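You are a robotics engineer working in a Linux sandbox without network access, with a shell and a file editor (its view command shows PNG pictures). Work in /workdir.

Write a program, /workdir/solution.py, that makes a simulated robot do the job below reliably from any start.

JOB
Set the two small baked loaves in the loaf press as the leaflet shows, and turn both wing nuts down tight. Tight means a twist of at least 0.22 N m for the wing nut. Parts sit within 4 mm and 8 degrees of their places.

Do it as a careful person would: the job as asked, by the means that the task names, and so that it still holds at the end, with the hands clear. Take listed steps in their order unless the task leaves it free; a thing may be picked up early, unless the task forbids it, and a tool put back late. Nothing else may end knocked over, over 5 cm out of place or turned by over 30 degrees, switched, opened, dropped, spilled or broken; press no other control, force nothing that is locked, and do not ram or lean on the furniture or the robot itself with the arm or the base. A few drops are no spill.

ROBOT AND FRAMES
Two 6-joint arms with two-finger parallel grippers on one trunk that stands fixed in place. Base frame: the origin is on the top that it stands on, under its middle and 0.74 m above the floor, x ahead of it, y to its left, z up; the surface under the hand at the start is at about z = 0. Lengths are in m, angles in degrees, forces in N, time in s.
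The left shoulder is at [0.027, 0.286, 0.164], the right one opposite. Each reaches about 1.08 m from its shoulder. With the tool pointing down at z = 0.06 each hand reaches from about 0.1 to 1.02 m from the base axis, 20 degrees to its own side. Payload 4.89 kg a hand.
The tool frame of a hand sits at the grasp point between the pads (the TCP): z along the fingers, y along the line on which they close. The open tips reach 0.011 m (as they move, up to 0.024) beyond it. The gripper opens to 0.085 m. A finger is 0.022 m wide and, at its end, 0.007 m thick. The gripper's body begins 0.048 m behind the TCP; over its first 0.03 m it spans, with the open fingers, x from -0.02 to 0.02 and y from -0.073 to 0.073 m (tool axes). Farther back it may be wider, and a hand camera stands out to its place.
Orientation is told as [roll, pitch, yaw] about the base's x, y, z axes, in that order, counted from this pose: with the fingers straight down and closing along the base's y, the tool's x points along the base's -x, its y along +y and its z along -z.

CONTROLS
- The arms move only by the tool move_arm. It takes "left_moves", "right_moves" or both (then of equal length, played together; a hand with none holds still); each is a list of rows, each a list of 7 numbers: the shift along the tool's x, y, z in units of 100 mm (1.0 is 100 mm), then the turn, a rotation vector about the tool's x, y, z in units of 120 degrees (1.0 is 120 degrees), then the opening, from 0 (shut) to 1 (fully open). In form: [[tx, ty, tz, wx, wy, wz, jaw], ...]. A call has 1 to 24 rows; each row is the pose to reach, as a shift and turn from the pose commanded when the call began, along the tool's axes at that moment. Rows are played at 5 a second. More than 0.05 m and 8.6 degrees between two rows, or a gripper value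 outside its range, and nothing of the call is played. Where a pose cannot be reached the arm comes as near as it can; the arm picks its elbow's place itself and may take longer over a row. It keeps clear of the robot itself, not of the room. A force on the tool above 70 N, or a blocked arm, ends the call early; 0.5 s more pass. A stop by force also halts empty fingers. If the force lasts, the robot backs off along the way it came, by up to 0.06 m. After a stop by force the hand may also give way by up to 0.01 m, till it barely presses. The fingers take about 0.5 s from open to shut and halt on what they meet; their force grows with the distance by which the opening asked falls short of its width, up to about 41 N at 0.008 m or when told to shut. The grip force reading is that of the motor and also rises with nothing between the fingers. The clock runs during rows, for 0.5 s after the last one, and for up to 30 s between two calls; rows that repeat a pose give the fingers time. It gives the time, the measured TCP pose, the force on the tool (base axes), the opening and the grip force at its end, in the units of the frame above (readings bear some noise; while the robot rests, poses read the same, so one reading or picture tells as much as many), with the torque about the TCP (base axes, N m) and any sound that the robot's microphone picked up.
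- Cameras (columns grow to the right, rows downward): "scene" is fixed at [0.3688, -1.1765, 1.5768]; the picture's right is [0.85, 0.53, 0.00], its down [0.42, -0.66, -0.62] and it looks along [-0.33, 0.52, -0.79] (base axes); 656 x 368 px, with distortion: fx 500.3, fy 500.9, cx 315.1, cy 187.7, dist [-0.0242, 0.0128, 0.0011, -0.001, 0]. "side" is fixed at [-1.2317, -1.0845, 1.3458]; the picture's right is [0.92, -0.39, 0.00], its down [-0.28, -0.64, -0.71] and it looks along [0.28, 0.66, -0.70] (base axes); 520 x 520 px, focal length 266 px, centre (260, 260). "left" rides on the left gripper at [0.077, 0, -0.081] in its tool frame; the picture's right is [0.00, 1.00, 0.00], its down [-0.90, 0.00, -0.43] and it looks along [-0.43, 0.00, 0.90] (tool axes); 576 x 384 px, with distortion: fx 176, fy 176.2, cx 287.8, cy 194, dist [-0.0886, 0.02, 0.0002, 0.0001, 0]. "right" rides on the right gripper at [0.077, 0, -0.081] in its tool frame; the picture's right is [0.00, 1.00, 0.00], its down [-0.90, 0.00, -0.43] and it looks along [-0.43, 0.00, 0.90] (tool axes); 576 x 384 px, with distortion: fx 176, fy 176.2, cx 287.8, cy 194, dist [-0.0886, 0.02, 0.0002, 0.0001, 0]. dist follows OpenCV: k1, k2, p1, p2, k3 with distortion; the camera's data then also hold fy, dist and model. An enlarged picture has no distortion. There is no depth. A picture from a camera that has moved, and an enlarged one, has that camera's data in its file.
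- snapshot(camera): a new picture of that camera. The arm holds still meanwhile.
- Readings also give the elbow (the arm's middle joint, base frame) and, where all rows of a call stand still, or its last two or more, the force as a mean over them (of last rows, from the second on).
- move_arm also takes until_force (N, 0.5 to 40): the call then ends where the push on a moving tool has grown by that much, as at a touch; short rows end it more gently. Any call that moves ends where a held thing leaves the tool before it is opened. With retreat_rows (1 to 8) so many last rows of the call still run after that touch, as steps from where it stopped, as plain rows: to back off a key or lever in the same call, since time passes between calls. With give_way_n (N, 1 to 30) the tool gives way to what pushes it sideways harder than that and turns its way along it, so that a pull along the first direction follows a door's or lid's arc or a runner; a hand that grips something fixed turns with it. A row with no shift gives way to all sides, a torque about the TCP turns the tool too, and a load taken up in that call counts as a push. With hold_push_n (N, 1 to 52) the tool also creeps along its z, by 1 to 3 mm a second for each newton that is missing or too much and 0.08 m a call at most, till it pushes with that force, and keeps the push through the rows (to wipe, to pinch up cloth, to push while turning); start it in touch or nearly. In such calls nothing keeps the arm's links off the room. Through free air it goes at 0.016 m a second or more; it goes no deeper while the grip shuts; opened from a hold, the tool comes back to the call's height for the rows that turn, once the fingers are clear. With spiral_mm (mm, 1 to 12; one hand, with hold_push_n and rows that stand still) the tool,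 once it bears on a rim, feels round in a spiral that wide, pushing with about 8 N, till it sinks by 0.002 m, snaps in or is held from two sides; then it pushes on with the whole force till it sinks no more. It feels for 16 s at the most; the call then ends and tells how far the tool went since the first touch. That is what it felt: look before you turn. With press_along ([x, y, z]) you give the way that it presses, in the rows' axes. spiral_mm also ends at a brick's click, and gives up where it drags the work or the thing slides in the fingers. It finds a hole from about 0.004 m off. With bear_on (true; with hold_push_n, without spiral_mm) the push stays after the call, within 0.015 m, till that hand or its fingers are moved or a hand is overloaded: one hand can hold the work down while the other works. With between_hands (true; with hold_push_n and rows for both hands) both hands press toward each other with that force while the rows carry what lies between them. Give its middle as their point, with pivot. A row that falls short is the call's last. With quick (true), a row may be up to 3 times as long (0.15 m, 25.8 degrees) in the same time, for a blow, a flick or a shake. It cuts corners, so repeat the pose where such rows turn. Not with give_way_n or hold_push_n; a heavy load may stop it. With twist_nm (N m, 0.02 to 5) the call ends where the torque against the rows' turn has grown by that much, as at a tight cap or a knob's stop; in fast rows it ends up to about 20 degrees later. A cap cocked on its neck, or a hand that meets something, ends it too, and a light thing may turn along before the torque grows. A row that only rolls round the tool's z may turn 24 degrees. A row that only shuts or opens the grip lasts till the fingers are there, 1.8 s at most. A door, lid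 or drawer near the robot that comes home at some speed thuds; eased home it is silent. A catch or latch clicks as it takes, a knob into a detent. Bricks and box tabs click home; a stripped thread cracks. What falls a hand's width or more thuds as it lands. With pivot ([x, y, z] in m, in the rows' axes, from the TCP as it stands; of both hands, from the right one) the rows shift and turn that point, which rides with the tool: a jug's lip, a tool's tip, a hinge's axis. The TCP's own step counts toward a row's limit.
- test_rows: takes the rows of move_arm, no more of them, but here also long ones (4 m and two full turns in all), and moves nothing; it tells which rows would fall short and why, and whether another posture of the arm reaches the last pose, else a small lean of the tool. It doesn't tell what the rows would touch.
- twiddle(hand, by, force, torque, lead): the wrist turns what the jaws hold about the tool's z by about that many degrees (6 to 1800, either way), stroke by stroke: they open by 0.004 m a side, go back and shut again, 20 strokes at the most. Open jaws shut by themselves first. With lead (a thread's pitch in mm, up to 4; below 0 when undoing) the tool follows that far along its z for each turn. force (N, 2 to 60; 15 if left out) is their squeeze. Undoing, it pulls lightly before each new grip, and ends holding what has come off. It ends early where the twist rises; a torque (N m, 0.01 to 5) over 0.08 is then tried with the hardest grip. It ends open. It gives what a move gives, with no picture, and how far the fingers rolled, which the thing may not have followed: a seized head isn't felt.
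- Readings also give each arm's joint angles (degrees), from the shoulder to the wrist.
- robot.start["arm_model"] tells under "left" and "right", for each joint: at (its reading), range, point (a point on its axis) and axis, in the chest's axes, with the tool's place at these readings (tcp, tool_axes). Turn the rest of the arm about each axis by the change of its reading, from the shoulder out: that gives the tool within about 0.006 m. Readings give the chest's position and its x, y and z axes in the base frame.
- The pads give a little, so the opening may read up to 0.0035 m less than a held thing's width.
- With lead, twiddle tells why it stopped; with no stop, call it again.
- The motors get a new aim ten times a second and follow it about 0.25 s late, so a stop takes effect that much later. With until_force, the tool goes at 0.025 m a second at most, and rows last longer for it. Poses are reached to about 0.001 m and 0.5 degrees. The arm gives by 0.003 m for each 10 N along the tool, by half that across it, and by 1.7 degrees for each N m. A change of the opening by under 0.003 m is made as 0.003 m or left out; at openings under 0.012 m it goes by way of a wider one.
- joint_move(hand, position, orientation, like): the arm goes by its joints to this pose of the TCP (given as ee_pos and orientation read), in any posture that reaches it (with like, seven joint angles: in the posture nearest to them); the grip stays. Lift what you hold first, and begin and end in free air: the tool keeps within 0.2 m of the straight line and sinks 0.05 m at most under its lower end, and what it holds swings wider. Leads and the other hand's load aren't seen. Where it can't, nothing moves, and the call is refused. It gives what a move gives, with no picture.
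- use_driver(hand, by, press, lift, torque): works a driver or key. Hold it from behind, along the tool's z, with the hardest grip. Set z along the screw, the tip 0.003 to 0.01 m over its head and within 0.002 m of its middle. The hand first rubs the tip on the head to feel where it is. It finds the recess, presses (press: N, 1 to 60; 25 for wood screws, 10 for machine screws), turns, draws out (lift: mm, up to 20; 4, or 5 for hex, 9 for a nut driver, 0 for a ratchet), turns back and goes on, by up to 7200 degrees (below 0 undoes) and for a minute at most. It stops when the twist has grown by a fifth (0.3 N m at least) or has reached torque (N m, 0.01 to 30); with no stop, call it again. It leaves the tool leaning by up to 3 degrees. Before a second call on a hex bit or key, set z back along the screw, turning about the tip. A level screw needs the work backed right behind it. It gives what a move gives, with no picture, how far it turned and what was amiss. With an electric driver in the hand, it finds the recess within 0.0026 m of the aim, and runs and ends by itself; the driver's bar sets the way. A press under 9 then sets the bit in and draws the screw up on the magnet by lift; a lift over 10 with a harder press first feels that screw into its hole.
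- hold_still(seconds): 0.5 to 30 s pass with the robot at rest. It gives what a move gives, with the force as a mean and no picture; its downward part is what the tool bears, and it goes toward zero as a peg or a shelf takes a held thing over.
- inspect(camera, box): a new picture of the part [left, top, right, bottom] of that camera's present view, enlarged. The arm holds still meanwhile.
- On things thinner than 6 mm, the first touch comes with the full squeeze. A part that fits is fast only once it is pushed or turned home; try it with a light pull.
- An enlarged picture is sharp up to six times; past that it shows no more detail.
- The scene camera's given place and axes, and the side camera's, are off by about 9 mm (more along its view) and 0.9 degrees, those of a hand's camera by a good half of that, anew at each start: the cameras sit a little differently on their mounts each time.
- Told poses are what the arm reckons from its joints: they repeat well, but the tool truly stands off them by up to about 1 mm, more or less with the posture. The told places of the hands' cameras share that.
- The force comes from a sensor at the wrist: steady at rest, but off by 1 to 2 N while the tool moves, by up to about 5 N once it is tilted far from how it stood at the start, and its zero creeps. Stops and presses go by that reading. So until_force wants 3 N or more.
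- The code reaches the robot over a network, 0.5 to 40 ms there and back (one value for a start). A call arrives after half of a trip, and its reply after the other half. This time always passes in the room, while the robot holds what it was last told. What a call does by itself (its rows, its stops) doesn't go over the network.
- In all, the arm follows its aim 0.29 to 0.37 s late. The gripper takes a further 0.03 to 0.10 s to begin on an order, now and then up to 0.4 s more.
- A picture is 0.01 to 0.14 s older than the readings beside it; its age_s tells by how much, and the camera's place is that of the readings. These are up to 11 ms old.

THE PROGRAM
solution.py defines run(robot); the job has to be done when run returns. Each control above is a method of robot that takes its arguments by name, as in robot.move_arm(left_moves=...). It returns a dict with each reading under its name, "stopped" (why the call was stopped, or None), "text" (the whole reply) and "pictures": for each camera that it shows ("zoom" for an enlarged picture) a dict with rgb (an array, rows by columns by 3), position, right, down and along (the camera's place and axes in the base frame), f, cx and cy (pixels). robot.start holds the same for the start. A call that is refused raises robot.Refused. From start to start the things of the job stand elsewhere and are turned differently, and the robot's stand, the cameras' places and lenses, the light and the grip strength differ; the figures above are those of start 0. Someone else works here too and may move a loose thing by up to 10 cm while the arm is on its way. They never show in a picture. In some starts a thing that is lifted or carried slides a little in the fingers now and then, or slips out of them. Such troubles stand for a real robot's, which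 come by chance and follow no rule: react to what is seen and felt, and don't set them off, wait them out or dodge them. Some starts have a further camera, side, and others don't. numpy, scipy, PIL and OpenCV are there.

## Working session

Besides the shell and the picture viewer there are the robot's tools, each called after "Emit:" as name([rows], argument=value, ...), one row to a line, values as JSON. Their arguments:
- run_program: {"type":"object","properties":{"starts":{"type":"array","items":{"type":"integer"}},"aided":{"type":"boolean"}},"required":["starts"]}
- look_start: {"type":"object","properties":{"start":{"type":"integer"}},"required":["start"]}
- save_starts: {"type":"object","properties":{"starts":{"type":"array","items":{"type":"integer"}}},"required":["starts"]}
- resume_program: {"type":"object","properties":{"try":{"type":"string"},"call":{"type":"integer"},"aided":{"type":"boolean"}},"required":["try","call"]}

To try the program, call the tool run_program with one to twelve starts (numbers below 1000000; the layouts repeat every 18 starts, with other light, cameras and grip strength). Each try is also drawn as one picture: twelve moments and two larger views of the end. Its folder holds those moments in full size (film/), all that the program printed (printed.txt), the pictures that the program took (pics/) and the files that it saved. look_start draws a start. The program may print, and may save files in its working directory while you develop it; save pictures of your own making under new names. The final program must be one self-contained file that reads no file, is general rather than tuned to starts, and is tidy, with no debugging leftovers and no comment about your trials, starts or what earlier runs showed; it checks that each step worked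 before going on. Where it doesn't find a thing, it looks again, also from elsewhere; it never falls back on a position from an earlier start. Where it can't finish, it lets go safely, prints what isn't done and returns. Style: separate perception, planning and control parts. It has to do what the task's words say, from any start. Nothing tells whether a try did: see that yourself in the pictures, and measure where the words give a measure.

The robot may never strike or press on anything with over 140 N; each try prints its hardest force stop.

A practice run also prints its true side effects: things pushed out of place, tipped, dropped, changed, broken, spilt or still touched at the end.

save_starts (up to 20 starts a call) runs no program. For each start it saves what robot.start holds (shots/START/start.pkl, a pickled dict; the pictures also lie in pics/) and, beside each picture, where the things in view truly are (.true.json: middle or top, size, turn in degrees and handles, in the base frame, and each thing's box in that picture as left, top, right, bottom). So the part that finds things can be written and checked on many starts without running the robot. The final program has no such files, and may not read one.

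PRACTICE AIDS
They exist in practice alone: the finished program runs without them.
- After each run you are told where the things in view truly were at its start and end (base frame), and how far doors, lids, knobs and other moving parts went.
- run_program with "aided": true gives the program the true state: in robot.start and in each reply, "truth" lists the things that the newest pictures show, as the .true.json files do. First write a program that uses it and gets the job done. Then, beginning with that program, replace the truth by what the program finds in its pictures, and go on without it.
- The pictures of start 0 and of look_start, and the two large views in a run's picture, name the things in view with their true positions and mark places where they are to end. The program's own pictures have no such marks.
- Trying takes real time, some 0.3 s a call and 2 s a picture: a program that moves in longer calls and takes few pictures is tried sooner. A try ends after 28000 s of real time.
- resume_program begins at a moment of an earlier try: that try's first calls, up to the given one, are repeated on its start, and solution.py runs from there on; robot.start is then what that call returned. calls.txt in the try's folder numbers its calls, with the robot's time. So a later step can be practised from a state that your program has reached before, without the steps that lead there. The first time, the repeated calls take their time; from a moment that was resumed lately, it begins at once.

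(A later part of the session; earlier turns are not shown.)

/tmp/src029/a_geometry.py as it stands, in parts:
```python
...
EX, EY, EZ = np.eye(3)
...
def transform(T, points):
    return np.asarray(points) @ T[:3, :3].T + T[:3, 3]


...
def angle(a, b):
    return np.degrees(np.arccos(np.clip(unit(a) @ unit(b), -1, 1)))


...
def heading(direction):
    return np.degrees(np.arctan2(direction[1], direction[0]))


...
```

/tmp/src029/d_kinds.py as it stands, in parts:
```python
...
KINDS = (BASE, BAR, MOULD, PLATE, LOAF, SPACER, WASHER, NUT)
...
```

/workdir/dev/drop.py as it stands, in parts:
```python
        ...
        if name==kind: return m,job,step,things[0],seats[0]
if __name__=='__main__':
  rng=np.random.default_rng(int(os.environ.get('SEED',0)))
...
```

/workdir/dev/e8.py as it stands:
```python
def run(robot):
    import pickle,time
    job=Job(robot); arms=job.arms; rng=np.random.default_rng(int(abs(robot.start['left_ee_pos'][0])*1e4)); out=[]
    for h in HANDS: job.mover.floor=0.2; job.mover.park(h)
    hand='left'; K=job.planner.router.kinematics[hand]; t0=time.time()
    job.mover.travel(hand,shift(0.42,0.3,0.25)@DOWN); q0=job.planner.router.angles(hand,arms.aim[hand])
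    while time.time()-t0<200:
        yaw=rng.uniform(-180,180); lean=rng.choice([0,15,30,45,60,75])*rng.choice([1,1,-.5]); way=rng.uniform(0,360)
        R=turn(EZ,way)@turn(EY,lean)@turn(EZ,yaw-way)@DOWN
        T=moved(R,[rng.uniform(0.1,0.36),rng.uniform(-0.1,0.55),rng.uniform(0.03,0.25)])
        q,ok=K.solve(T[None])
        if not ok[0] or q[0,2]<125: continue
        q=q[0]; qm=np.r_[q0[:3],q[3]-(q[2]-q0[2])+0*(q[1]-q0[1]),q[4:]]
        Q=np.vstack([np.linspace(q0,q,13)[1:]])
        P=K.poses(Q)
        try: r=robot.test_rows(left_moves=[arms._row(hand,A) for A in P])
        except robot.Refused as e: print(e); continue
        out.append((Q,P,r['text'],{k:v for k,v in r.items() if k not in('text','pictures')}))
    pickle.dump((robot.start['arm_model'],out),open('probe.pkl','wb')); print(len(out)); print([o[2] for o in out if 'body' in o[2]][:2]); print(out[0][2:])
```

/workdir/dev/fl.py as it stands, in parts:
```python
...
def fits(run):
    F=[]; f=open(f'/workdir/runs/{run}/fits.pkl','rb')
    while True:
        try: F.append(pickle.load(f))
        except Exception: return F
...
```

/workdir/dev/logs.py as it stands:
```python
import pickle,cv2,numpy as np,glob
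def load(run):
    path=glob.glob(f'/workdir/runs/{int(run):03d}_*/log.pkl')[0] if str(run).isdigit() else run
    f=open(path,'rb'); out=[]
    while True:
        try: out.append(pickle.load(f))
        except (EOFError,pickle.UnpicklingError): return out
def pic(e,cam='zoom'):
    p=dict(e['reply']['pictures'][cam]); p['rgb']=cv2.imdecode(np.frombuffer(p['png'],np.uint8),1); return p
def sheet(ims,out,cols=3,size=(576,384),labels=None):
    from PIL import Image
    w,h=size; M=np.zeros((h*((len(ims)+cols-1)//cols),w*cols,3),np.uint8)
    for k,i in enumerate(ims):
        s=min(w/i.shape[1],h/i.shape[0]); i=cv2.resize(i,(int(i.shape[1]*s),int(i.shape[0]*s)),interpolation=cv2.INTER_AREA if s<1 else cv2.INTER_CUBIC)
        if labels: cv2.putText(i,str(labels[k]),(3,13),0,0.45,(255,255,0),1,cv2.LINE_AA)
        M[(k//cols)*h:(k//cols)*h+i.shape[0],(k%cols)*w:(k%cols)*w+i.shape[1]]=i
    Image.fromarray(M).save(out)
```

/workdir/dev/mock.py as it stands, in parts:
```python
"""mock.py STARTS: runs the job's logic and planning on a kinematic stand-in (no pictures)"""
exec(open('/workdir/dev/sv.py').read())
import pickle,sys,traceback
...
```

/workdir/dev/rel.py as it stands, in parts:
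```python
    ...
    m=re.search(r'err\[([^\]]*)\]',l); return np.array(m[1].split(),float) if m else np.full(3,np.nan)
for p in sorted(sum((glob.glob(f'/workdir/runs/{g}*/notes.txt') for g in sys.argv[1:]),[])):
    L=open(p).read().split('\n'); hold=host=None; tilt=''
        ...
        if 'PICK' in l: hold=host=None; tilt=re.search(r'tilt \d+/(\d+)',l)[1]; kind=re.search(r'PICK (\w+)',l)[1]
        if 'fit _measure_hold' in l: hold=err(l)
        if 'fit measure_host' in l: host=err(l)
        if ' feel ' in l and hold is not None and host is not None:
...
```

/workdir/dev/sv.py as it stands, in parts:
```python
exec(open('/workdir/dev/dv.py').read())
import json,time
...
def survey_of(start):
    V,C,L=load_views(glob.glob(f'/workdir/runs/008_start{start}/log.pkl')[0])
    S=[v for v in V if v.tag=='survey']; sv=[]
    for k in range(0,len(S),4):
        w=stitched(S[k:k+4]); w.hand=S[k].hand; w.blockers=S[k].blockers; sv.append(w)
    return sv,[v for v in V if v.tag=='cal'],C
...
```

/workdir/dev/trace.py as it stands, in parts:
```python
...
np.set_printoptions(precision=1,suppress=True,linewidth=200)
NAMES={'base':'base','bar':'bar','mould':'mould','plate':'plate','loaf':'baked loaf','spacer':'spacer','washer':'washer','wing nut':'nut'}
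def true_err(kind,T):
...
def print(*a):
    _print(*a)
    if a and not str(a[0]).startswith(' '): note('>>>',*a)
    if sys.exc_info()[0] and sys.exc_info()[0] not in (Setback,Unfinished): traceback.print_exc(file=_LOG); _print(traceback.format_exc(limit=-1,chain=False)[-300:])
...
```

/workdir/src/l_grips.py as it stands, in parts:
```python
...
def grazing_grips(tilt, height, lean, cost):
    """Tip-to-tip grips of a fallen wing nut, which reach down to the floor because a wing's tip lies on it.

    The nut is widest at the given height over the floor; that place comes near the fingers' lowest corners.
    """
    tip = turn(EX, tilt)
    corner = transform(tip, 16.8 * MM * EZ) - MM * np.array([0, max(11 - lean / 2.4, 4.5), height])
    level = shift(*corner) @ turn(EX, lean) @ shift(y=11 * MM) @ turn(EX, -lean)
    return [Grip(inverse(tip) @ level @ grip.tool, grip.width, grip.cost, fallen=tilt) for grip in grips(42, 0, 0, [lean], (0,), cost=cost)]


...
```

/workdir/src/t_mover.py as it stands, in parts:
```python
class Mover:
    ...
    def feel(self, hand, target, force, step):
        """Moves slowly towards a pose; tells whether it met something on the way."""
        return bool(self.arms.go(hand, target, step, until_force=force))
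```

```bash
cd /workdir && cat > dev/rel2.py <<'E'
"""rel2.py KIND RUNS: tool-frame errors of the held part and of its host at the last look, and the offset that worked"""
import sys,glob,pickle,os,re
exec(open('/workdir/dev/sv.py').read())
sys.path.insert(0,'/workdir/dev')
from logs import load
np.set_printoptions(precision=1,suppress=True,linewidth=200,sign=' ',floatmode='fixed')
KN={k.name:k for k in KINDS}
NAMES={'base':'base','bar':'bar','mould':'mould','plate':'plate','loaf':'baked loaf','spacer':'spacer','washer':'washer','wing nut':'nut'}
def fits(p):
    out=[]; f=open(p,'rb')
    while True:
        try: out.append(pickle.load(f))
        except Exception: return out
def terr(L,f,T=None):
    K=KN[f['kind']]; T=f['pose'] if T is None else T; m=transform(T,K.middle)
    tr=[t for t in L[f['n']]['reply'].get('truth') or [] if NAMES[K.name] in t['name'] and 'leaflet' not in t['name']]
    if not tr: return np.full(4,np.nan)
    c=min(tr,key=lambda t:np.linalg.norm(m-t['centre'])); return np.r_[f['tool'][:3,:3].T@(m-c['centre'])*1e3,(heading(T[:3,0])-c['yaw']+90)%180-90 if K.turns==2 else 0]
if __name__=='__main__':
  R=[]
  for run in sorted(sum((glob.glob(f'/workdir/runs/{g}*') for g in sys.argv[2:]),[])):
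    if not os.path.exists(run+'/fits.pkl'): continue
    F=fits(run+'/fits.pkl'); L=load(run+'/log.pkl')
    for i,f in enumerate(F):
        if f['who']=='measure_host' and F[i-6]['who']=='_measure_hold' and F[i-6]['kind']==sys.argv[1].replace('_',' '):
            h=F[i-6]; nxt=[e for e in L[f['n']+1:f['n']+30]]; feels=[]
            for e in nxt:
                if e['name']=='inspect': break
                if e['kw'].get('until_force'): feels.append(e)
            if not feels: continue
            hand='left' if 'left_moves' in feels[0]['kw'] else 'right'; p=[np.array(e['reply'][hand+'_ee_pos']) for e in feels]
            off=h['tool'][:3,:3].T@(p[-1]-p[0])*1e3; first=F[i-13] if F[i-13]['who']=='_measure_hold' else h
            a,b,c=terr(L,first,first['guess']),terr(L,h),terr(L,f); R.append(np.r_[a,b,c])
            print(run[-2:],hand[0],f"{angle(h['tool'][:3,2],-EZ):2.0f} {heading(h['tool'][:3,0]):4.0f} pick",a,'held',b,'host',c,len(feels),off[:2] if len(feels)>1 else '')
  R=np.array(R); print('median',np.nanmedian(R,0)); print('sd    ',np.nanstd(np.clip(R,-3,3),0))
E
python3 dev/rel2.py mould 017 027 029 | cut -c1-150
```

```text
54 l  2   90 pick [ 0.1  0.3 -0.5  0.4] held [ 0.4 -0.7  0.4 -0.2] host [-0.3 -0.5 -0.5  0.1] 1 
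54 l  1   89 pick [-0.7 -0.2  0.8 -0.8] held [ 0.4 -0.5  0.5 -0.1] host [ 2.8 -0.6 -0.3  0.1] 8 [-2.5  0.0]
55 l  0   97 pick [ 0.4 -0.3  0.6  0.4] held [-0.4 -0.1  0.5  0.1] host [-0.9 -1.2 -0.9  0.2] 1 
55 l  1   97 pick [-0.2  0.1  0.1  0.3] held [-0.8 -1.1  1.0  0.1] host [ 2.1 -1.1 -0.8  0.2] 13 [ 0.1 -2.1]
55 l  1   97 pick [-1.1 -0.7  0.9  0.1] held [ 0.4 -0.8  0.5  0.5] host [ 1.7 -1.0 -0.8  0.3] 2 [-1.5 -0.5]
56 l  1   91 pick [-0.0 -0.4  0.4  0.6] held [ 0.7 -1.1 -0.5  0.3] host [-0.7 -0.8 -0.9  0.0] 8 [ 1.4  0.1]
56 l  1   90 pick [ 0.2 -0.4 -0.2  0.3] held [ 0.4 -0.4 -0.2  0.1] host [ 2.7 -0.8 -0.9  0.0] 10 [-2.2 -1.6]
57 l  1   89 pick [-0.9 -0.1 -0.3 -0.3] held [ 0.1 -0.6 -0.2 -0.4] host [-1.7 -0.8 -0.4 -0.3] 5 [ 1.7 -0.3]
57 l  0   90 pick [-0.7 -0.3  1.0 -0.5] held [-0.3  0.0  0.7 -0.2] host [ 0.3 -0.6 -0.6 -0.3] 1 
60 l  1   90 pick [ 0.4  0.1 -1.0 -0.1] held [ 1.0  0.3 -0.1 -0.1] host [-0.1 -0.3 -1.0 -0.0] 2 [ 0.9 -0.0]
60 l  0   90 pick [ 0.0 -0.1 -0.7 -0.0] held [ 1.0 -0.5 -0.3  0.1] host [-0.2 -0.5 -1.0 -0.0] 1 
62 l  1   88 pick [-0.1 -0.1 -0.3  0.2] held [ 0.5  0.5  0.5  0.2] host [-0.1  0.3 -0.8  0.1] 13 [ 1.2  1.6]
62 l  0   88 pick [ 0.6  0.6 -4.5  0.1] held [ 1.0  0.2 -0.3 -0.4] host [-0.1  0.1 -0.8 -0.0] 2 [ 2.1  0.2]
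62 l  1   88 pick [ 0.9 -0.4  0.6 -0.2] held [ 1.2 -0.2 -0.5 -0.1] host [ 1.6 -0.1 -0.7 -0.0] 1 
63 l  1   90 pick [ 0.1  0.4  0.3 -0.2] held [-0.1 -0.0  0.8 -0.3] host [-0.4 -0.4 -0.8  0.0] 1 
63 l  1   90 pick [-0.4  0.2  0.7  0.2] held [ 0.0 -0.4  1.0 -0.0] host [ 3.0 -0.6 -0.8  0.0] 11 [-2.9  0.5]
64 l  1   90 pick [-0.5 -0.2  0.9  0.3] held [-0.4  0.2 -1.4  0.8] host [-0.7 -0.4 -0.8 -0.1] 7 [-0.3  1.5]
64 l 14  -90 pick [  3.7  -0.2 -18.7   0.5] held [-1.0 -0.8  0.6  0.1] host [ 0.3 -0.4 -0.7 -0.1] 6 [-1.7 -1.3]
65 l  1   90 pick [-0.7  0.3  0.5  0.0] held [ 0.5  0.5  0.6 -0.2] host [ 0.1  0.1 -1.1 -0.1] 1 
65 l  1   90 pick [-0.2  0.4  0.3  0.3] held [ 1.3 -0.2 -0.6  0.2] host [ 1.9  0.1 -0.9 -0.0] 1 
66 l  0   90 pick [-1.8  1.0 -0.1  0.0] held [ 0.4  0.6 -0.7  0.0] host [-0.8  0.0 -0.7 -0.1] 2 [ 0.7 -1.0]
66 l  1   90 pick [-0.8  1.1 -0.0 -0.0] held [ 0.1  0.8 -0.7 -0.2] host [ 0.9 -0.1 -0.7 -0.2] 1 
67 l  0   90 pick [-0.0  0.2  0.2  0.1] held [ 1.5 -1.6 -0.4 -0.2] host [-0.2 -1.2 -0.4 -0.0] 5 [ 1.0 -0.1]
67 l  1   90 pick [-0.0 -0.7  0.8  0.4] held [ 1.4 -1.3  0.2 -0.1] host [ 1.7 -1.1 -0.3 -0.0] 1 
68 l  1   84 pick [ 0.5 -0.5  0.6  0.4] held [ 0.9 -0.3 -0.4 -0.3] host [ 0.1  0.3 -1.2 -0.3] 2 [ 1.1  0.3]
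68 l  0   84 pick [ 0.4  0.1 -0.2  0.6] held [ 1.2 -0.3  0.1 -0.2] host [ 1.5  0.3 -1.0 -0.3] 1 
54 l  1   90 pick [-0.9 -0.3  0.7 -0.9] held [ 0.1 -0.2  1.0 -0.6] host [-0.2  0.3 -0.5  0.3] 1 
54 l  1   90 pick [ 1.3  0.5 -1.2  0.4] held [-0.0 -0.5  0.3 -0.3] host [ 0.1  0.2 -0.5  0.2] 1 
56 l  0   90 pick [-0.4 -0.2  0.6 -0.4] held [ 1.3  0.0 -0.5 -0.1] host [-0.2 -0.4 -1.1  0.0] 2 [ 1.3 -0.3]
56 l  1   90 pick [ 0.0 -0.3 -0.0  0.3] held [ 1.1 -0.5 -1.0  0.1] host [ 2.2 -0.5 -1.1  0.0] 1 
57 l  0   90 pick [-0.0  0.6 -0.5 -0.2] held [ 0.5  0.3  0.2 -0.2] host [-0.8 -0.0 -0.4 -0.2] 5 [ 1.5 -0.5]
57 l  0   89 pick [-1.4 -0.4  0.7 -0.1] held [ 0.0 -0.2 -0.3 -0.1] host [ 1.1  0.2 -0.9 -0.2] 1 
58 l  1   80 pick [-0.6 -0.7  0.6 -0.3] held [ 0.3 -1.1 -0.2 -0.7] host [-0.2 -1.2 -0.8  0.1] 1 
58 l  1   80 pick [-0.2 -0.1  0.5  0.0] held [ 0.4 -0.9  0.1 -0.7] host [ 2.3 -0.8 -0.7  0.1] 11 [-2.4  0.2]
59 l  1   90 pick [ 0.3  0.1 -0.4  0.0] held [ 0.1  0.3  0.9  0.2] host [ 0.0 -0.6 -0.4  0.2] 1 
59 l  2   91 pick [ 0.2 -0.5 -0.5  0.3] held [ 0.0 -0.4  0.4 -0.5] host [ 0.5 -0.7 -0.5  0.2] 1 
62 l  0   90 pick [ 0.5 -0.4  0.3  0.3] held [ 0.4 -0.3  0.2  0.3] host [-0.2 -0.0 -1.0  0.4] 2 [ 1.3  0.1]
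62 l  1   90 pick [-0.0  0.5  0.4  0.5] held [ 0.2 -0.3 -0.1  0.6] host [ 2.4  0.1 -0.9  0.4] 5 [-1.5 -0.1]
63 l  0   90 pick [-0.1  0.4 -3.6 -0.2] held [ 0.5 -0.6 -0.5  0.0] host [-0.7 -0.1 -0.7  0.0] 2 [ 1.4 -1.0]
66 l  1   83 pick [ 0.2  1.3  0.6  0.5] held [ 0.3  0.6 -1.7  1.0] host [-0.7  0.2 -0.6  0.3] 13 [ 1.5  2.6]
66 l  3   82 pick [-0.3  1.2 -1.4  0.3] held [-0.6  0.9 -1.0  0.3] host [-0.8  0.2 -0.8  0.3] 6 [-0.7  1.5]
66 l  0   82 pick [ 0.2  0.6 -0.5  0.5] held [ 0.8  0.3 -1.1  0.3] host [ 0.8  0.3 -0.8  0.3] 1 
68 l  1   84 pick [-0.1  0.1 -0.2  0.3] held [ 1.9  0.3 -1.0 -0.4] host [ 0.2  0.1 -1.1 -0.3] 2 [ 1.5  0.5]
68 l  0   84 pick [ 1.1  0.5  0.5 -0.2] held [ 0.6 -0.2 -0.3 -0.3] host [-0.0 -0.1 -0.9 -0.3] 1 
70 l  0   82 pick [-1.3  0.2 -0.7  0.1] held [-0.2 -0.2 -0.3  0.0] host [-0.1 -0.0 -0.8  0.3] 4 [ 1.0  0.8]
70 l  1   82 pick [-0.6  0.5  0.2  0.3] held [ 0.8 -0.3 -0.7  0.1] host [ 2.0 -0.1 -0.8  0.2] 2 [-1.2  0.5]
71 l  0   83 pick [-0.9 -0.3 -0.3  0.0] held [ 0.3 -0.9  0.1 -0.2] host [-1.4 -0.9 -0.7 -0.1] 2 [ 1.4 -0.2]
71 l  0   84 pick [-0.3 -0.8  0.7 -0.1] held [ 0.9 -0.9 -0.7  0.2] host [ 0.5 -0.8 -0.6 -0.1] 1 
76 l  1   80 pick [-0.1 -0.1 -0.2  0.3] held [ 0.1  0.6  0.4 -0.4] host [-0.5 -0.3 -0.9  0.3] 2 [ 1.3  0.5]
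76 l  1   79 pick [ 0.1 -0.3  0.2 -0.6] held [ 1.6 -0.3 -0.6  0.1] host [ 2.5  0.1 -0.9  0.3] 4 [-1.2 -1.6]
77 l  0   90 pick [ 0.1  0.5  0.2  0.3] held [ 1.6 -0.4 -0.1 -0.2] host [ 0.4 -1.2 -0.7  0.2] 1 
77 l  1   90 pick [-0.6 -0.5 -0.0  0.1] held [ 0.8 -0.5  0.1  0.1] host [ 2.7 -1.1 -0.6  0.2] 12 [-1.0 -0.1]
79 l  1   90 pick [-0.1  0.0 -0.0  0.2] held [ 0.3  0.5  0.3 -0.2] host [-0.5  0.2 -0.6  0.0] 1 
79 l  0   91 pick [ 0.5  0.1  0.3  0.1] held [ 0.9 -0.1 -0.6  0.2] host [ 0.9 -0.1 -0.6 -0.0] 1 
87 l  0   90 pick [-0.8 -0.0 -0.3 -0.2] held [ 0.2  0.6 -0.3 -0.4] host [-1.6  0.2 -0.6 -0.4] 5 [ 1.2 -0.0]
87 l  2   90 pick [-0.7  0.4 -4.8 -0.3] held [-0.0  0.3  0.4 -0.5] host [ 1.1  0.6 -1.2 -0.4] 1 
88 l  1   83 pick [-1.0  0.4  0.2 -0.3] held [ 0.7 -0.5 -0.0 -0.4] host [-0.9 -0.9 -1.1 -0.4] 5 [ 1.4  0.8]
88 l  1   83 pick [-1.0  0.1  0.6 -0.4] held [ 0.3 -1.5 -0.9 -0.3] host [ 1.9 -0.8 -1.0 -0.4] 2 [-1.5 -0.1]
89 l  1   83 pick [-1.1 -0.0  0.1 -0.8] held [ 0.7 -0.3 -0.3 -0.1] host [-1.0 -0.4 -0.7 -0.1] 2 [ 1.9  0.4]
89 l  1   84 pick [-0.4  0.2  0.6 -0.3] held [ 0.5 -0.7 -0.8  0.1] host [ 2.2 -0.5 -0.8 -0.0] 11 [-1.5  0.7]
median [-0.1  0.0  0.2  0.1  0.4 -0.3 -0.2 -0.1  0.1 -0.4 -0.8  0.0]
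sd     [ 0.7  0.5  0.9  0.3  0.6  0.6  0.6  0.3  1.2  0.5  0.2  0.2]
```

```bash
cd /workdir && grep -n "base" runs/029_start77/notes.txt | head -14 | cut -c1-140; grep -n "base" runs/029_start89/notes.txt | head -9 | cut -c1-140; cat dev/pics.py; sed -n 1,45p src/c_shapes.py | grep -n -A14 "RIDGES =" ; grep -n -A14 "def base_shape" src/c_shapes.py
```

```text
19:  168 #131   fit measure_base base 0.78 seen0.29 d [-0.4 -0.3  0.1  0.  -0.   0.1] err[-1.2  0.5  0.4] yaw0.2 tilt0.2/0
22:  168 #132   fit measure_host base 0.72 seen0.16 d [-0.1 -0.1  0.1  0.   0.  -0. ] err[-1.2  0.4  0.4] yaw0.2 tilt0.2/0
25:  171 #135   fit measure_host base 0.74 seen0.14 d [ 0.1 -0.2  0.3 -0.1 -0.   0. ] err[-1.2  0.4  0.7] yaw0.2 tilt0.2/0
35:  206 #164   fit measure_base base 0.69 seen0.09 d [-0.1  0.5 -0.  -0.  -0.  -0. ] err[-1.3  0.9  0.7] yaw0.2 tilt0.2/0
38:  206 #165   fit measure_host base 0.58 seen0.06 d [ 0.   1.5 -0.  -0.  -0.  -0. ] err[-1.2  2.4  0.7] yaw0.2 tilt0.2/0
41:  208 #168   fit measure_host base 0.66 seen0.07 d [ 0.2  0.3 -0.  -0.   0.   0. ] err[-1.1  2.7  0.7] yaw0.2 tilt0.2/0
65:  267 #219   fit measure_base base 0.79 seen0.38 d [ 0.5 -2.2 -0.3  0.2  0.1 -0.1] err[-0.4  0.2  0.4] yaw0.1 tilt0.2/0
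83:  304 #257   fit measure_base base 0.73 seen0.46 d [-0.1 -0.1  0.4 -0.   0.1  0.2] err[-0.4  0.1  0.8] yaw0.3 tilt0.1/0
98:  344 #291   fit measure_base base 0.74 seen0.36 d [-0.6 -0.   0.1 -0.1 -0.  -0. ] err[-1.   0.2  0.8] yaw0.3 tilt0.1/0
114:  379 #322   fit measure_base base 0.82 seen0.32 d [ 0.2 -0.2  0.1  0.1 -0.  -0. ] err[-0.9 -0.   0.9] yaw0.3 tilt0.1/0
140:  441 #376   fit measure_base base 0.84 seen0.41 d [ 0.4  0.1 -0.3  0.2  0.1 -0.2] err[-0.4 -0.2  0.6] yaw0.1 tilt0.3/0
177:  565 #493   fit measure_base base 0.71 seen0.45 d [0.4 0.6 0.2 0.  0.1 0.1] err[0.2 0.4 0.8] yaw0.2 tilt0.3/0
193:  598 #524   fit measure_base base 0.94 seen0.08 d [-0.7 -0.1 -0.1 -0.  -0.  -0. ] err[-0.5  0.3  0.7] yaw0.2 tilt0.3/0
196:  598 #525   fit measure_host base 0.83 seen0.08 d [-0.1 -0.   0.1  0.  -0.  -0.1] err[-0.7  0.2  0.8] yaw0.2 tilt0.3/0
8:  124 #105   fit measure_base base 0.77 seen0.28 d [-0.9  0.5  0.3  0.1  0.1 -0.2] err[-0.7 -1.   0.4] yaw-0.1 tilt0.1/0
11:  124 #106   fit measure_host base 0.70 seen0.15 d [-0.  -0.2  0.1  0.   0.   0. ] err[-0.7 -1.1  0.4] yaw-0.1 tilt0.1/0
14:  127 #109   fit measure_host base 0.60 seen0.16 d [ 0.1 -0.1  0.3 -0.2  0.  -0. ] err[-0.6 -1.   0.7] yaw-0.1 tilt0.2/0
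25:  161 #139   fit measure_base base 0.75 seen0.08 d [0.3 2.7 0.1 0.  0.  0. ] err[-0.2  1.7  0.8] yaw-0.1 tilt0.2/0
28:  161 #140   fit measure_host base 0.57 seen0.08 d [ 0.2  1.6 -0.  -0.   0.   0. ] err[-0.1  3.3  0.8] yaw-0.1 tilt0.2/0
31:  164 #143   fit measure_host base 0.57 seen0.07 d [-0.2 -1.   0.   0.   0.   0. ] err[-0.2  2.3  0.8] yaw-0.0 tilt0.2/0
66:  272 #249   fit measure_base base 0.82 seen0.40 d [ 0.6 -2.4 -0.3  0.1  0.1  0.2] err[ 0.4 -0.2  0.5] yaw0.1 tilt0.1/0
84:  303 #284   fit measure_base base 0.89 seen0.34 d [-0.3 -0.3 -0.3 -0.1  0.  -0. ] err[ 0.1 -0.4  0.2] yaw0.1 tilt0.2/0
99:  346 #319   fit measure_base base 0.80 seen0.35 d [-0.2  0.1 -0.  -0.  -0.1 -0.1] err[-0.3 -0.3  0.2] yaw-0.0 tilt0.2/0
"""pics.py RUNDIR n1 n2 ...: sheet of the zoom pictures at these calls (or range a-b), with last fits drawn"""
import sys; sys.path.insert(0,'/workdir/dev')
from logs import *
exec(open('/workdir/solution.py').read().split('class Recorder')[0])
import pickle
run=sys.argv[1]; L=load(f'/workdir/runs/{run}/log.pkl'); want=[]
draw='-n' not in sys.argv
for a in sys.argv[2:]:
    if a=='-n': continue
    want+=list(range(int(a.split('-')[0]),int(a.split('-')[-1])+1))
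F=[]; f=open(f'/workdir/runs/{run}/fits.pkl','rb')
while True:
    try: F.append(pickle.load(f))
    except Exception: break
KN={k.name:k for k in KINDS}; ims=[];lab=[]
for n in want:
    if n<len(L) and 'zoom' in L[n]['reply'].get('pictures',{}):
        im=pic(L[n])['rgb'].copy(); im=cv2.resize(im,None,fx=1,fy=1); best={}
        for q in F:
            if q['n']==n and (q['kind'] not in best or q['score']>best[q['kind']]['score']+0.06): best[q['kind']]=q
        for q in best.values() if draw else ():
            v=View(im,q['f'],q['centre'],np.eye(4),q['cam']); P,_=KN[q['kind']].shape.outline(transform(inverse(q['pose']),v.eye))
            for p in v.project(transform(q['pose'],P))[0]: cv2.circle(im,(int(p[0]*8),int(p[1]*8)),6,(255,0,255),-1,cv2.LINE_AA,3)
        ims.append(im); lab.append(f"{n} "+' '.join(f"{q['kind']} {q['score']:.2f}" for q in best.values()))
sheet(ims,'/tmp/s.png',cols=3 if len(ims)>4 else 2,size=(528,352) if len(ims)>4 else (720,480),labels=lab)
10:RIDGES = [ridge for side, end in itertools.product((-1, 1), repeat=2) for ridge in (  # length, width, bottom, top, x and y
11-    (3, 66, 17, 22, side * SEAT_X + end * 48.5, 0), *((35, 3, 17, 22, side * SEAT_X + end * 29.5, y) for y in (-31.5, 31.5)))]
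12-
13-
14-def block(length, width, bottom, top, x=0.0, y=0.0, inset=0.0):
15-    """Corners of a box given in millimetres."""
16-    dx, dy = length / 2 - inset, width / 2 - inset
17-    return MM * np.array(list(itertools.product((x - dx, x + dx), (y - dy, y + dy), (bottom + inset, top - inset))))
18-
19-
20-def ring(diameter, z, x=0.0, sides=32):
21-    """Points of a level circle given in millimetres."""
22-    a = np.arange(sides) * 2 * np.pi / sides
23-    return MM * np.c_[x + diameter / 2 * np.cos(a), diameter / 2 * np.sin(a), np.full(sides, z)]
24-
42:def base_shape():
43-    shape = Shape(7 * MM).add_solid(block(290, 100, 0, 18, inset=3), 3 * MM, creases=False)
44-    for ridge in RIDGES:
45-        shape.add_solid(block(*ridge))
46-    for x in (-STUD_X, STUD_X):
47-        shape.add_solid(drum(15, 18, SHOULDER_Z, x))
48-    shape.spacing = 2 * MM
49-    for x in (-STUD_X, STUD_X):
50-        shape.add_solid(np.vstack([drum(7.8, SHOULDER_Z, STUD_TOP_Z - 2, x), ring(5.7, STUD_TOP_Z, x)]))
51-    return shape
52-
53-
54-def bar_shape():
55-    shape = Shape(5 * MM).add_solid(block(284, 32, 0, 14))
56-    for x in (-STUD_X, STUD_X):
```

```bash
cd /workdir && sed -n 1,313p src/b_edges.py
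```

```text
# ======================================================================================
# Perception: pictures, and fitting a known shape to their edges
# ======================================================================================

PLAIN_GREEN = (-0.19, -0.29)
HUE_SPREAD = 0.05
MATERIALS = {  # the range of each material's hue, counted from the hue of the green board
    "green": ((-0.01, -0.02), (0.02, 0.02)),
    "blue": ((-0.03, 0.39), (0.08, 0.32)),
    "grey": ((0.18, 0.25), (0.25, 0.15)),
    "crust": ((0.43, 0.13), (0.64, -0.06)),
    "wood": ((0.34, 0.04), (0.54, -0.38)),
}


class Shape:
    """A rigid thing as a union of convex solids, with sample points along its edges."""

    def __init__(self, spacing):
        self.spacing = spacing
        self.solids, self.pieces = [], []  # the face planes and the corners of each solid
        self.samples = np.zeros((0, 15))  # point, tangent, two face normals, crease, rounding, solid

    def add_edge(self, a, b, normal_1, normal_2, crease=True, rounding=0.0, solid=-1):
        count = max(1, round(np.linalg.norm(b - a) / self.spacing))
        rest = np.r_[unit(b - a), normal_1, normal_2, crease, rounding, solid]
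        points = a + (b - a) * ((np.arange(count) + 0.5) / count)[:, None]
        self.samples = np.vstack([self.samples, np.c_[points, np.tile(rest, (count, 1))]])

    def add_solid(self, corners, rounding=0.0, creases=True, edges=True):
        """Adds the hull of the corners, grown by the rounding radius."""
        corners = np.asarray(corners, float)
        hull = ConvexHull(corners)
        normals = hull.equations[:, :3]
        for i, neighbours in enumerate(hull.neighbors if edges else ()):
            for j in neighbours[neighbours > i]:
                bend = angle(normals[i], normals[j])
                if bend > 0.5:
                    a, b = corners[np.intersect1d(hull.simplices[i], hull.simplices[j])]
                    self.add_edge(a, b, normals[i], normals[j], creases and bend > 35, rounding, len(self.solids))
        self.solids.append(np.unique(np.round(hull.equations - [0, 0, 0, 0.7 * rounding], 6), axis=0))
        self.pieces.append(corners + 0.8 * rounding * np.sign(corners - corners.mean(0)))
        return self

    @property
    def corners(self):
        return np.vstack(self.pieces)

    def face_points(self, parts=8):
        """Points spread over the faces of the solids."""
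        weights = np.array([(i, j, parts - i - j) for i in range(parts + 1) for j in range(parts + 1 - i)]) / parts
        return np.vstack([weights @ piece[face] for piece in self.pieces for face in ConvexHull(piece).simplices])

    def add_loop(self, points, normal):
        """Adds a closed line drawn on a face, such as the mouth of a hole."""
        for a, b in zip(points, np.roll(points, -1, 0)):
            self.add_edge(a, b, normal, normal)
        return self

    def outline(self, eye, self_hiding=True):
        """Points and tangents of the edges seen from the eye, all in the shape's frame."""
        s = self.samples
        sight = eye - s[:, :3]
        front_1, front_2 = (s[:, 6:9] * sight).sum(1) > 0, (s[:, 9:12] * sight).sum(1) > 0
        seen = (front_1 != front_2) | (front_1 & front_2 & (s[:, 12] > 0))
        s, sight, rim = s[seen], sight[seen], (front_1 != front_2)[seen]
        outward = unit(s[:, 6:9] + s[:, 9:12])
        across = unit(np.cross(s[:, 3:6], sight))
        across *= np.sign((across * outward).sum(1))[:, None]
        points = s[:, :3] + s[:, 13:14] * np.where(rim[:, None], across, outward)
        if self_hiding and len(self.solids) > 1:
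            free = ~self.hides(eye, points, own=s[:, 14])
            points, s = points[free], s[free]
        return points, s[:, 3:6]

    def hides(self, eye, points, margin=-0.2 * MM, own=None):
        """Which of the points the solids hide from the eye."""
        hidden = np.zeros(len(points), bool)
        for index, planes in enumerate(self.solids):
            outside = planes[:, :3] @ eye + planes[:, 3] - margin
            rate = (points - eye) @ planes[:, :3].T
            with np.errstate(divide="ignore", invalid="ignore"):
                crossing = -outside / rate
            enter = np.where(rate < 0, crossing, 0).max(1)
            leave = np.where(rate >= 0, crossing, 1).min(1)
            hit = np.maximum(enter, 0) < np.minimum(leave, 1)
            hidden |= hit if own is None else hit & (own != index)
        return hidden


class View:
    """An undistorted picture from a hand camera, and what is known to block its sight."""

    def __init__(self, rgb, f, centre, tool, mount, filled=None):
        self.rgb, self.f, self.centre = rgb, f, np.array(centre)
        self.tool, self.camera = tool, tool @ mount
        self.size = np.array(rgb.shape[1::-1])
        self.filled = np.pad(np.ones(self.size[::-1] - 6, bool), 3) if filled is None else filled
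        self.screens = []   # (shape, pose) of what stands in front of all else: the hand, the leaflet
        self.blockers = []  # (shape, pose) of other things that may hide a part
        self.green = np.array(PLAIN_GREEN)  # the board's hue as this camera shows it
        self._blurred, self._materials, self._open = {}, None, None

    @property
    def eye(self):
        return self.camera[:3, 3]

    def project(self, points):
        """Pixel places and depths of points of the base frame."""
        local = (np.asarray(points) - self.eye) @ self.camera[:3, :3]
        depth = np.maximum(local[..., 2], 1e-3)
        return self.centre + self.f * local[..., :2] / depth[..., None], depth

    def covers(self, pixels):
        columns, rows = np.moveaxis(np.clip(np.rint(pixels), 0, self.size - 1).astype(int), -1, 0)
        return self.filled[rows, columns]

    def sees(self, points):
        seen = self.covers(self.project(points)[0])
        for shape, T in self.screens + self.blockers:
            back = inverse(T)
            seen[seen] = ~shape.hides(transform(back, self.eye), transform(back, points[seen]), 0.5 * MM)
        return seen

    def blurred(self, blur):
        blur = 0.8 * 1.5 ** max(0, round(np.log(max(blur, 0.1) / 0.8) / np.log(1.5)))
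        if blur not in self._blurred:
            self._blurred[blur] = cv2.GaussianBlur(self.rgb.astype(np.float32), (0, 0), blur) + 15
        return self._blurred[blur]

    def hues(self):
        """Logarithms of red and blue over green, which shadows leave almost alone."""
        levels = np.log(cv2.GaussianBlur(self.rgb.astype(np.float32), (0, 0), 1.0) + 6)
        return levels[..., ::2] - levels[..., 1:2]

    def material(self, name):
        """How likely each pixel shows the material."""
        if self._materials is None:
            hues, fits = self.hues() - self.green.astype(np.float32), {}
            for key, ends in MATERIALS.items():
                first, last = np.array(ends, np.float32)
                along = np.clip((hues - first) @ (last - first) / ((last - first) ** 2).sum(), 0, 1)
                fits[key] = np.exp(-((hues - first - along[..., None] * (last - first)) ** 2).sum(2) / (2 * HUE_SPREAD ** 2))
            total = sum(fits.values()) + 1e-4
            self._materials = {key: fit / total for key, fit in fits.items()}
            # Wooden parts differ from the wooden table only by being yellower.
            self._materials["wood"] *= np.clip((0.05 - hues[..., 1]) / 0.2, 0, 2)
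        return self._materials[name]

    def silhouette(self, shape, T, corner=(0, 0), size=None):
        """The pixels that a shape covers, in the whole picture or in a window of it."""
        mask = np.zeros(tuple(self.size if size is None else size)[::-1], np.uint8)
        for piece in shape.pieces:
            pixels, depth = self.project(transform(T, piece))
            outline = cv2.convexHull(np.rint(8 * np.clip(pixels - corner, -1e4, 1e4)).astype(np.int32))
            if depth.max() > 0.01:
                cv2.fillConvexPoly(mask, outline, 1, shift=3)
        return mask

    def open_pixels(self):
        """The pixels that no screen covers."""
        if self._open is None:
            self._open = self.filled & (sum(self.silhouette(shape, T) for shape, T in self.screens) == 0)
        return self._open

    def add_screen(self, shape, T):
        self.screens, self._open = self.screens + [(shape, T)], None

    def remount(self, mount):
        self.camera, self._open = self.tool @ mount, None

    def image_normals(self, points, tangents):
        pixels, depth = self.project(points)
        along = unit(self.project(points + tangents * 1e-4)[0] - pixels)
        return pixels, depth, np.stack([-along[..., 1], along[..., 0]], -1)


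def stitched(views):
    """One view made of several enlargements that were taken from the same place."""
    f = np.mean([view.f for view in views])
    low = np.min([-view.centre * f / view.f for view in views], 0)
    high = np.max([(view.size - view.centre) * f / view.f for view in views], 0)
    size = tuple((high - low).astype(int).tolist())
    total, weight = np.zeros(size[::-1] + (3,), np.float32), np.zeros(size[::-1], np.float32)
    for view in views:
        warp = np.c_[np.eye(2) * f / view.f, -low - view.centre * f / view.f]
        inner = np.pad(np.ones(view.size[::-1] - 4, np.float32), 2)
        share = cv2.warpAffine(cv2.distanceTransform(inner.astype(np.uint8), cv2.DIST_C, 3), warp, size)
        total += share[..., None] * cv2.warpAffine(view.rgb, warp, size, flags=cv2.INTER_CUBIC, borderMode=cv2.BORDER_REPLICATE)
        weight += share
    rgb = (total / np.maximum(weight, 1e-6)[..., None]).astype(np.uint8)
    tool = views[0].tool
    return View(rgb, f, -low, tool, inverse(tool) @ views[0].camera, ndimage.binary_erosion(weight > 0, iterations=3))


def sample(image, pixels):
    pixels = pixels.astype(np.float32)
    return cv2.remap(image, pixels[..., 0], pixels[..., 1], cv2.INTER_LINEAR, borderMode=cv2.BORDER_REPLICATE)


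class EdgeMatch:
    """For each visible edge point of a shape, the strongest picture edges across it."""
    KEPT = 4
    HALF_STRENGTH = 0.06

    def __init__(self, view, shape, T, reach):
        local, tangents = shape.outline(transform(inverse(T), view.eye))
        points = transform(T, local)
        seen = view.sees(points)
        self.view, self.local, self.possible = view, local[seen], len(local)
        self.count = len(self.local)
        if self.count == 0:
            return
        self.pixels, depth, self.normals = view.image_normals(points[seen], tangents[seen] @ T[:3, :3].T)
        self.scale = depth / view.f
        span = max(reach / np.median(self.scale), 4.0)
        step = max(0.75, span / 16)
        offsets = np.arange(-round(span / step) - 2, round(span / step) + 3) * step
        image = view.blurred(step)
        line = self.pixels[:, None] + offsets[:, None] * self.normals[:, None]
        along = (self.normals[:, ::-1] * [1, -1])[:, None] * max(1.5, 1.5 * step)
        profile = sum(sample(image, line + k * along) for k in (-1, 0, 1)) / 3
        slope = (profile[:, 2:] - profile[:, :-2]) / profile.mean(1, keepdims=True)
        grey = slope.mean(2, keepdims=True)
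        strength = np.sqrt(grey[..., 0] ** 2 + 3 * ((slope - grey) ** 2).sum(2))
        before, peak, after = strength[:, :-2], strength[:, 1:-1], strength[:, 2:]
        height = peak - 0.7 * np.percentile(strength, 35, axis=1)[:, None]
        height = np.where((peak > before) & (peak >= after), np.maximum(height, 0), 0)
        place = offsets[2:-2] + step * 0.5 * (before - after) / np.minimum(before - 2 * peak + after, -1e-9)
        best = np.argsort(-height, 1)[:, :self.KEPT]
        height = np.take_along_axis(height, best, 1)
        self.places = np.where(height > 0, np.take_along_axis(place, best, 1), 0)
        self.weights = height ** 2 / (height ** 2 + self.HALF_STRENGTH ** 2) * np.sqrt(height / (height[:, :1] + 1e-9))

    def pull(self, T, width):
        """Per point: the gap to the likeliest edge in metres, its weight, and the way to close it."""
        points = transform(T, self.local)
        pixels, _ = self.view.project(points)
        gaps = (self.places - ((pixels - self.pixels) * self.normals).sum(1)[:, None]) * self.scale[:, None]
        width = np.maximum(width, 0.8 * self.scale)[:, None]
        likely = self.weights * np.exp(-0.5 * (gaps / width) ** 2)
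        total = likely.sum(1) + 1e-12
        lean = ((pixels - self.view.centre) * self.normals).sum(1) / self.view.f
        way = np.c_[self.normals, -lean] @ self.view.camera[:3, :3].T
        return points, (likely * gaps).sum(1) / total, total / (total + 0.15), way, likely.max(1)


@dataclass
class Fit:
    pose: np.ndarray
    score: float  # share of the visible edge points that lie on a picture edge
    seen: float   # share of the edge points that are in sight


EDGE_NOISE = 0.5 * MM


def belief(shift_spread, turn_spread, axes=None):
    """Weights that hold a fit near its guess; the spreads count along the given axes."""
    axes = np.eye(3) if axes is None else axes[:3, :3]
    weights = np.zeros((6, 6))
    weights[:3, :3] = axes @ np.diag(np.ones(3) / np.square(shift_spread)) @ axes.T
    weights[3:, 3:] = axes @ np.diag(np.ones(3) / np.radians(turn_spread) ** 2) @ axes.T
    return weights


def fit_shape(shape, guess, views, reach=4 * MM, hold=None, finest=0.35 * MM):
    """Refines a pose, coarse to fine, until the shape's edges lie on the pictures' edges."""
    hold = belief(0.02, 20) if hold is None else hold
    T, width = guess, reach / 2
    for last in itertools.count():
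        matches = [EdgeMatch(view, shape, T, 2.5 * width + 0.5 * MM) for view in views]
        possible = sum(m.possible for m in matches)
        matches = [m for m in matches if m.count]
        if sum(m.count for m in matches) < 8:
            return Fit(T, 0.0, 0.0)
        for _ in range(4):
            normal, right = hold.copy(), hold @ difference(guess, T)
            for match in matches:
                points, gaps, weights, way, _ = match.pull(T, width)
                rows = np.c_[way, np.cross(points - T[:3, 3], way)]
                weighted = rows.T * weights / max(EDGE_NOISE, 0.5 * width) ** 2
                normal += weighted @ rows
                right += weighted @ gaps
            T = nudged(T, np.linalg.solve(normal, right))
        if width <= finest:
            support = np.concatenate([m.pull(T, 1.5 * finest)[4] for m in matches])
            return Fit(T, float(support.mean()), len(support) / possible)
        width = max(finest, width * 0.55)


def calibrated_mount(told, mount, views, shape, guess, hold):
    """Adjusts a camera's mount and a landmark's pose until all views agree. Also tells how well the worst one does."""
    T = guess
    for width in MM * np.array([8, 6, 5, 3, 2, 1.2, 0.8, 0.5, 0.4, 0.4]):
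        normal, support = block_diag(belief(8 * MM, 0.8), hold), []
        right = normal @ np.r_[difference(told, mount), difference(guess, T)]
        for view in views:
            view.remount(mount)
            match = EdgeMatch(view, shape, T, 2.5 * width + 0.5 * MM)
            if match.count:
                points, gaps, weights, way, found = match.pull(T, width)
                tool_axes = view.tool[:3, :3]
                rows = np.c_[-way @ tool_axes, -np.cross(points - view.eye, way) @ tool_axes, way, np.cross(points - T[:3, 3], way)]
                weighted = rows.T * weights / max(EDGE_NOISE, 0.5 * width) ** 2
                normal += weighted @ rows
                right += weighted @ gaps
                support.append(found.mean())
        step = np.linalg.solve(normal, right)
        mount, T = nudged(mount, step[:6]), nudged(T, step[6:])
    return mount, min(support, default=0.0)
```

```bash
cd /workdir && python3 dev/pics.py 029_start77 131 134 164 167
```

```text
(no output)
```

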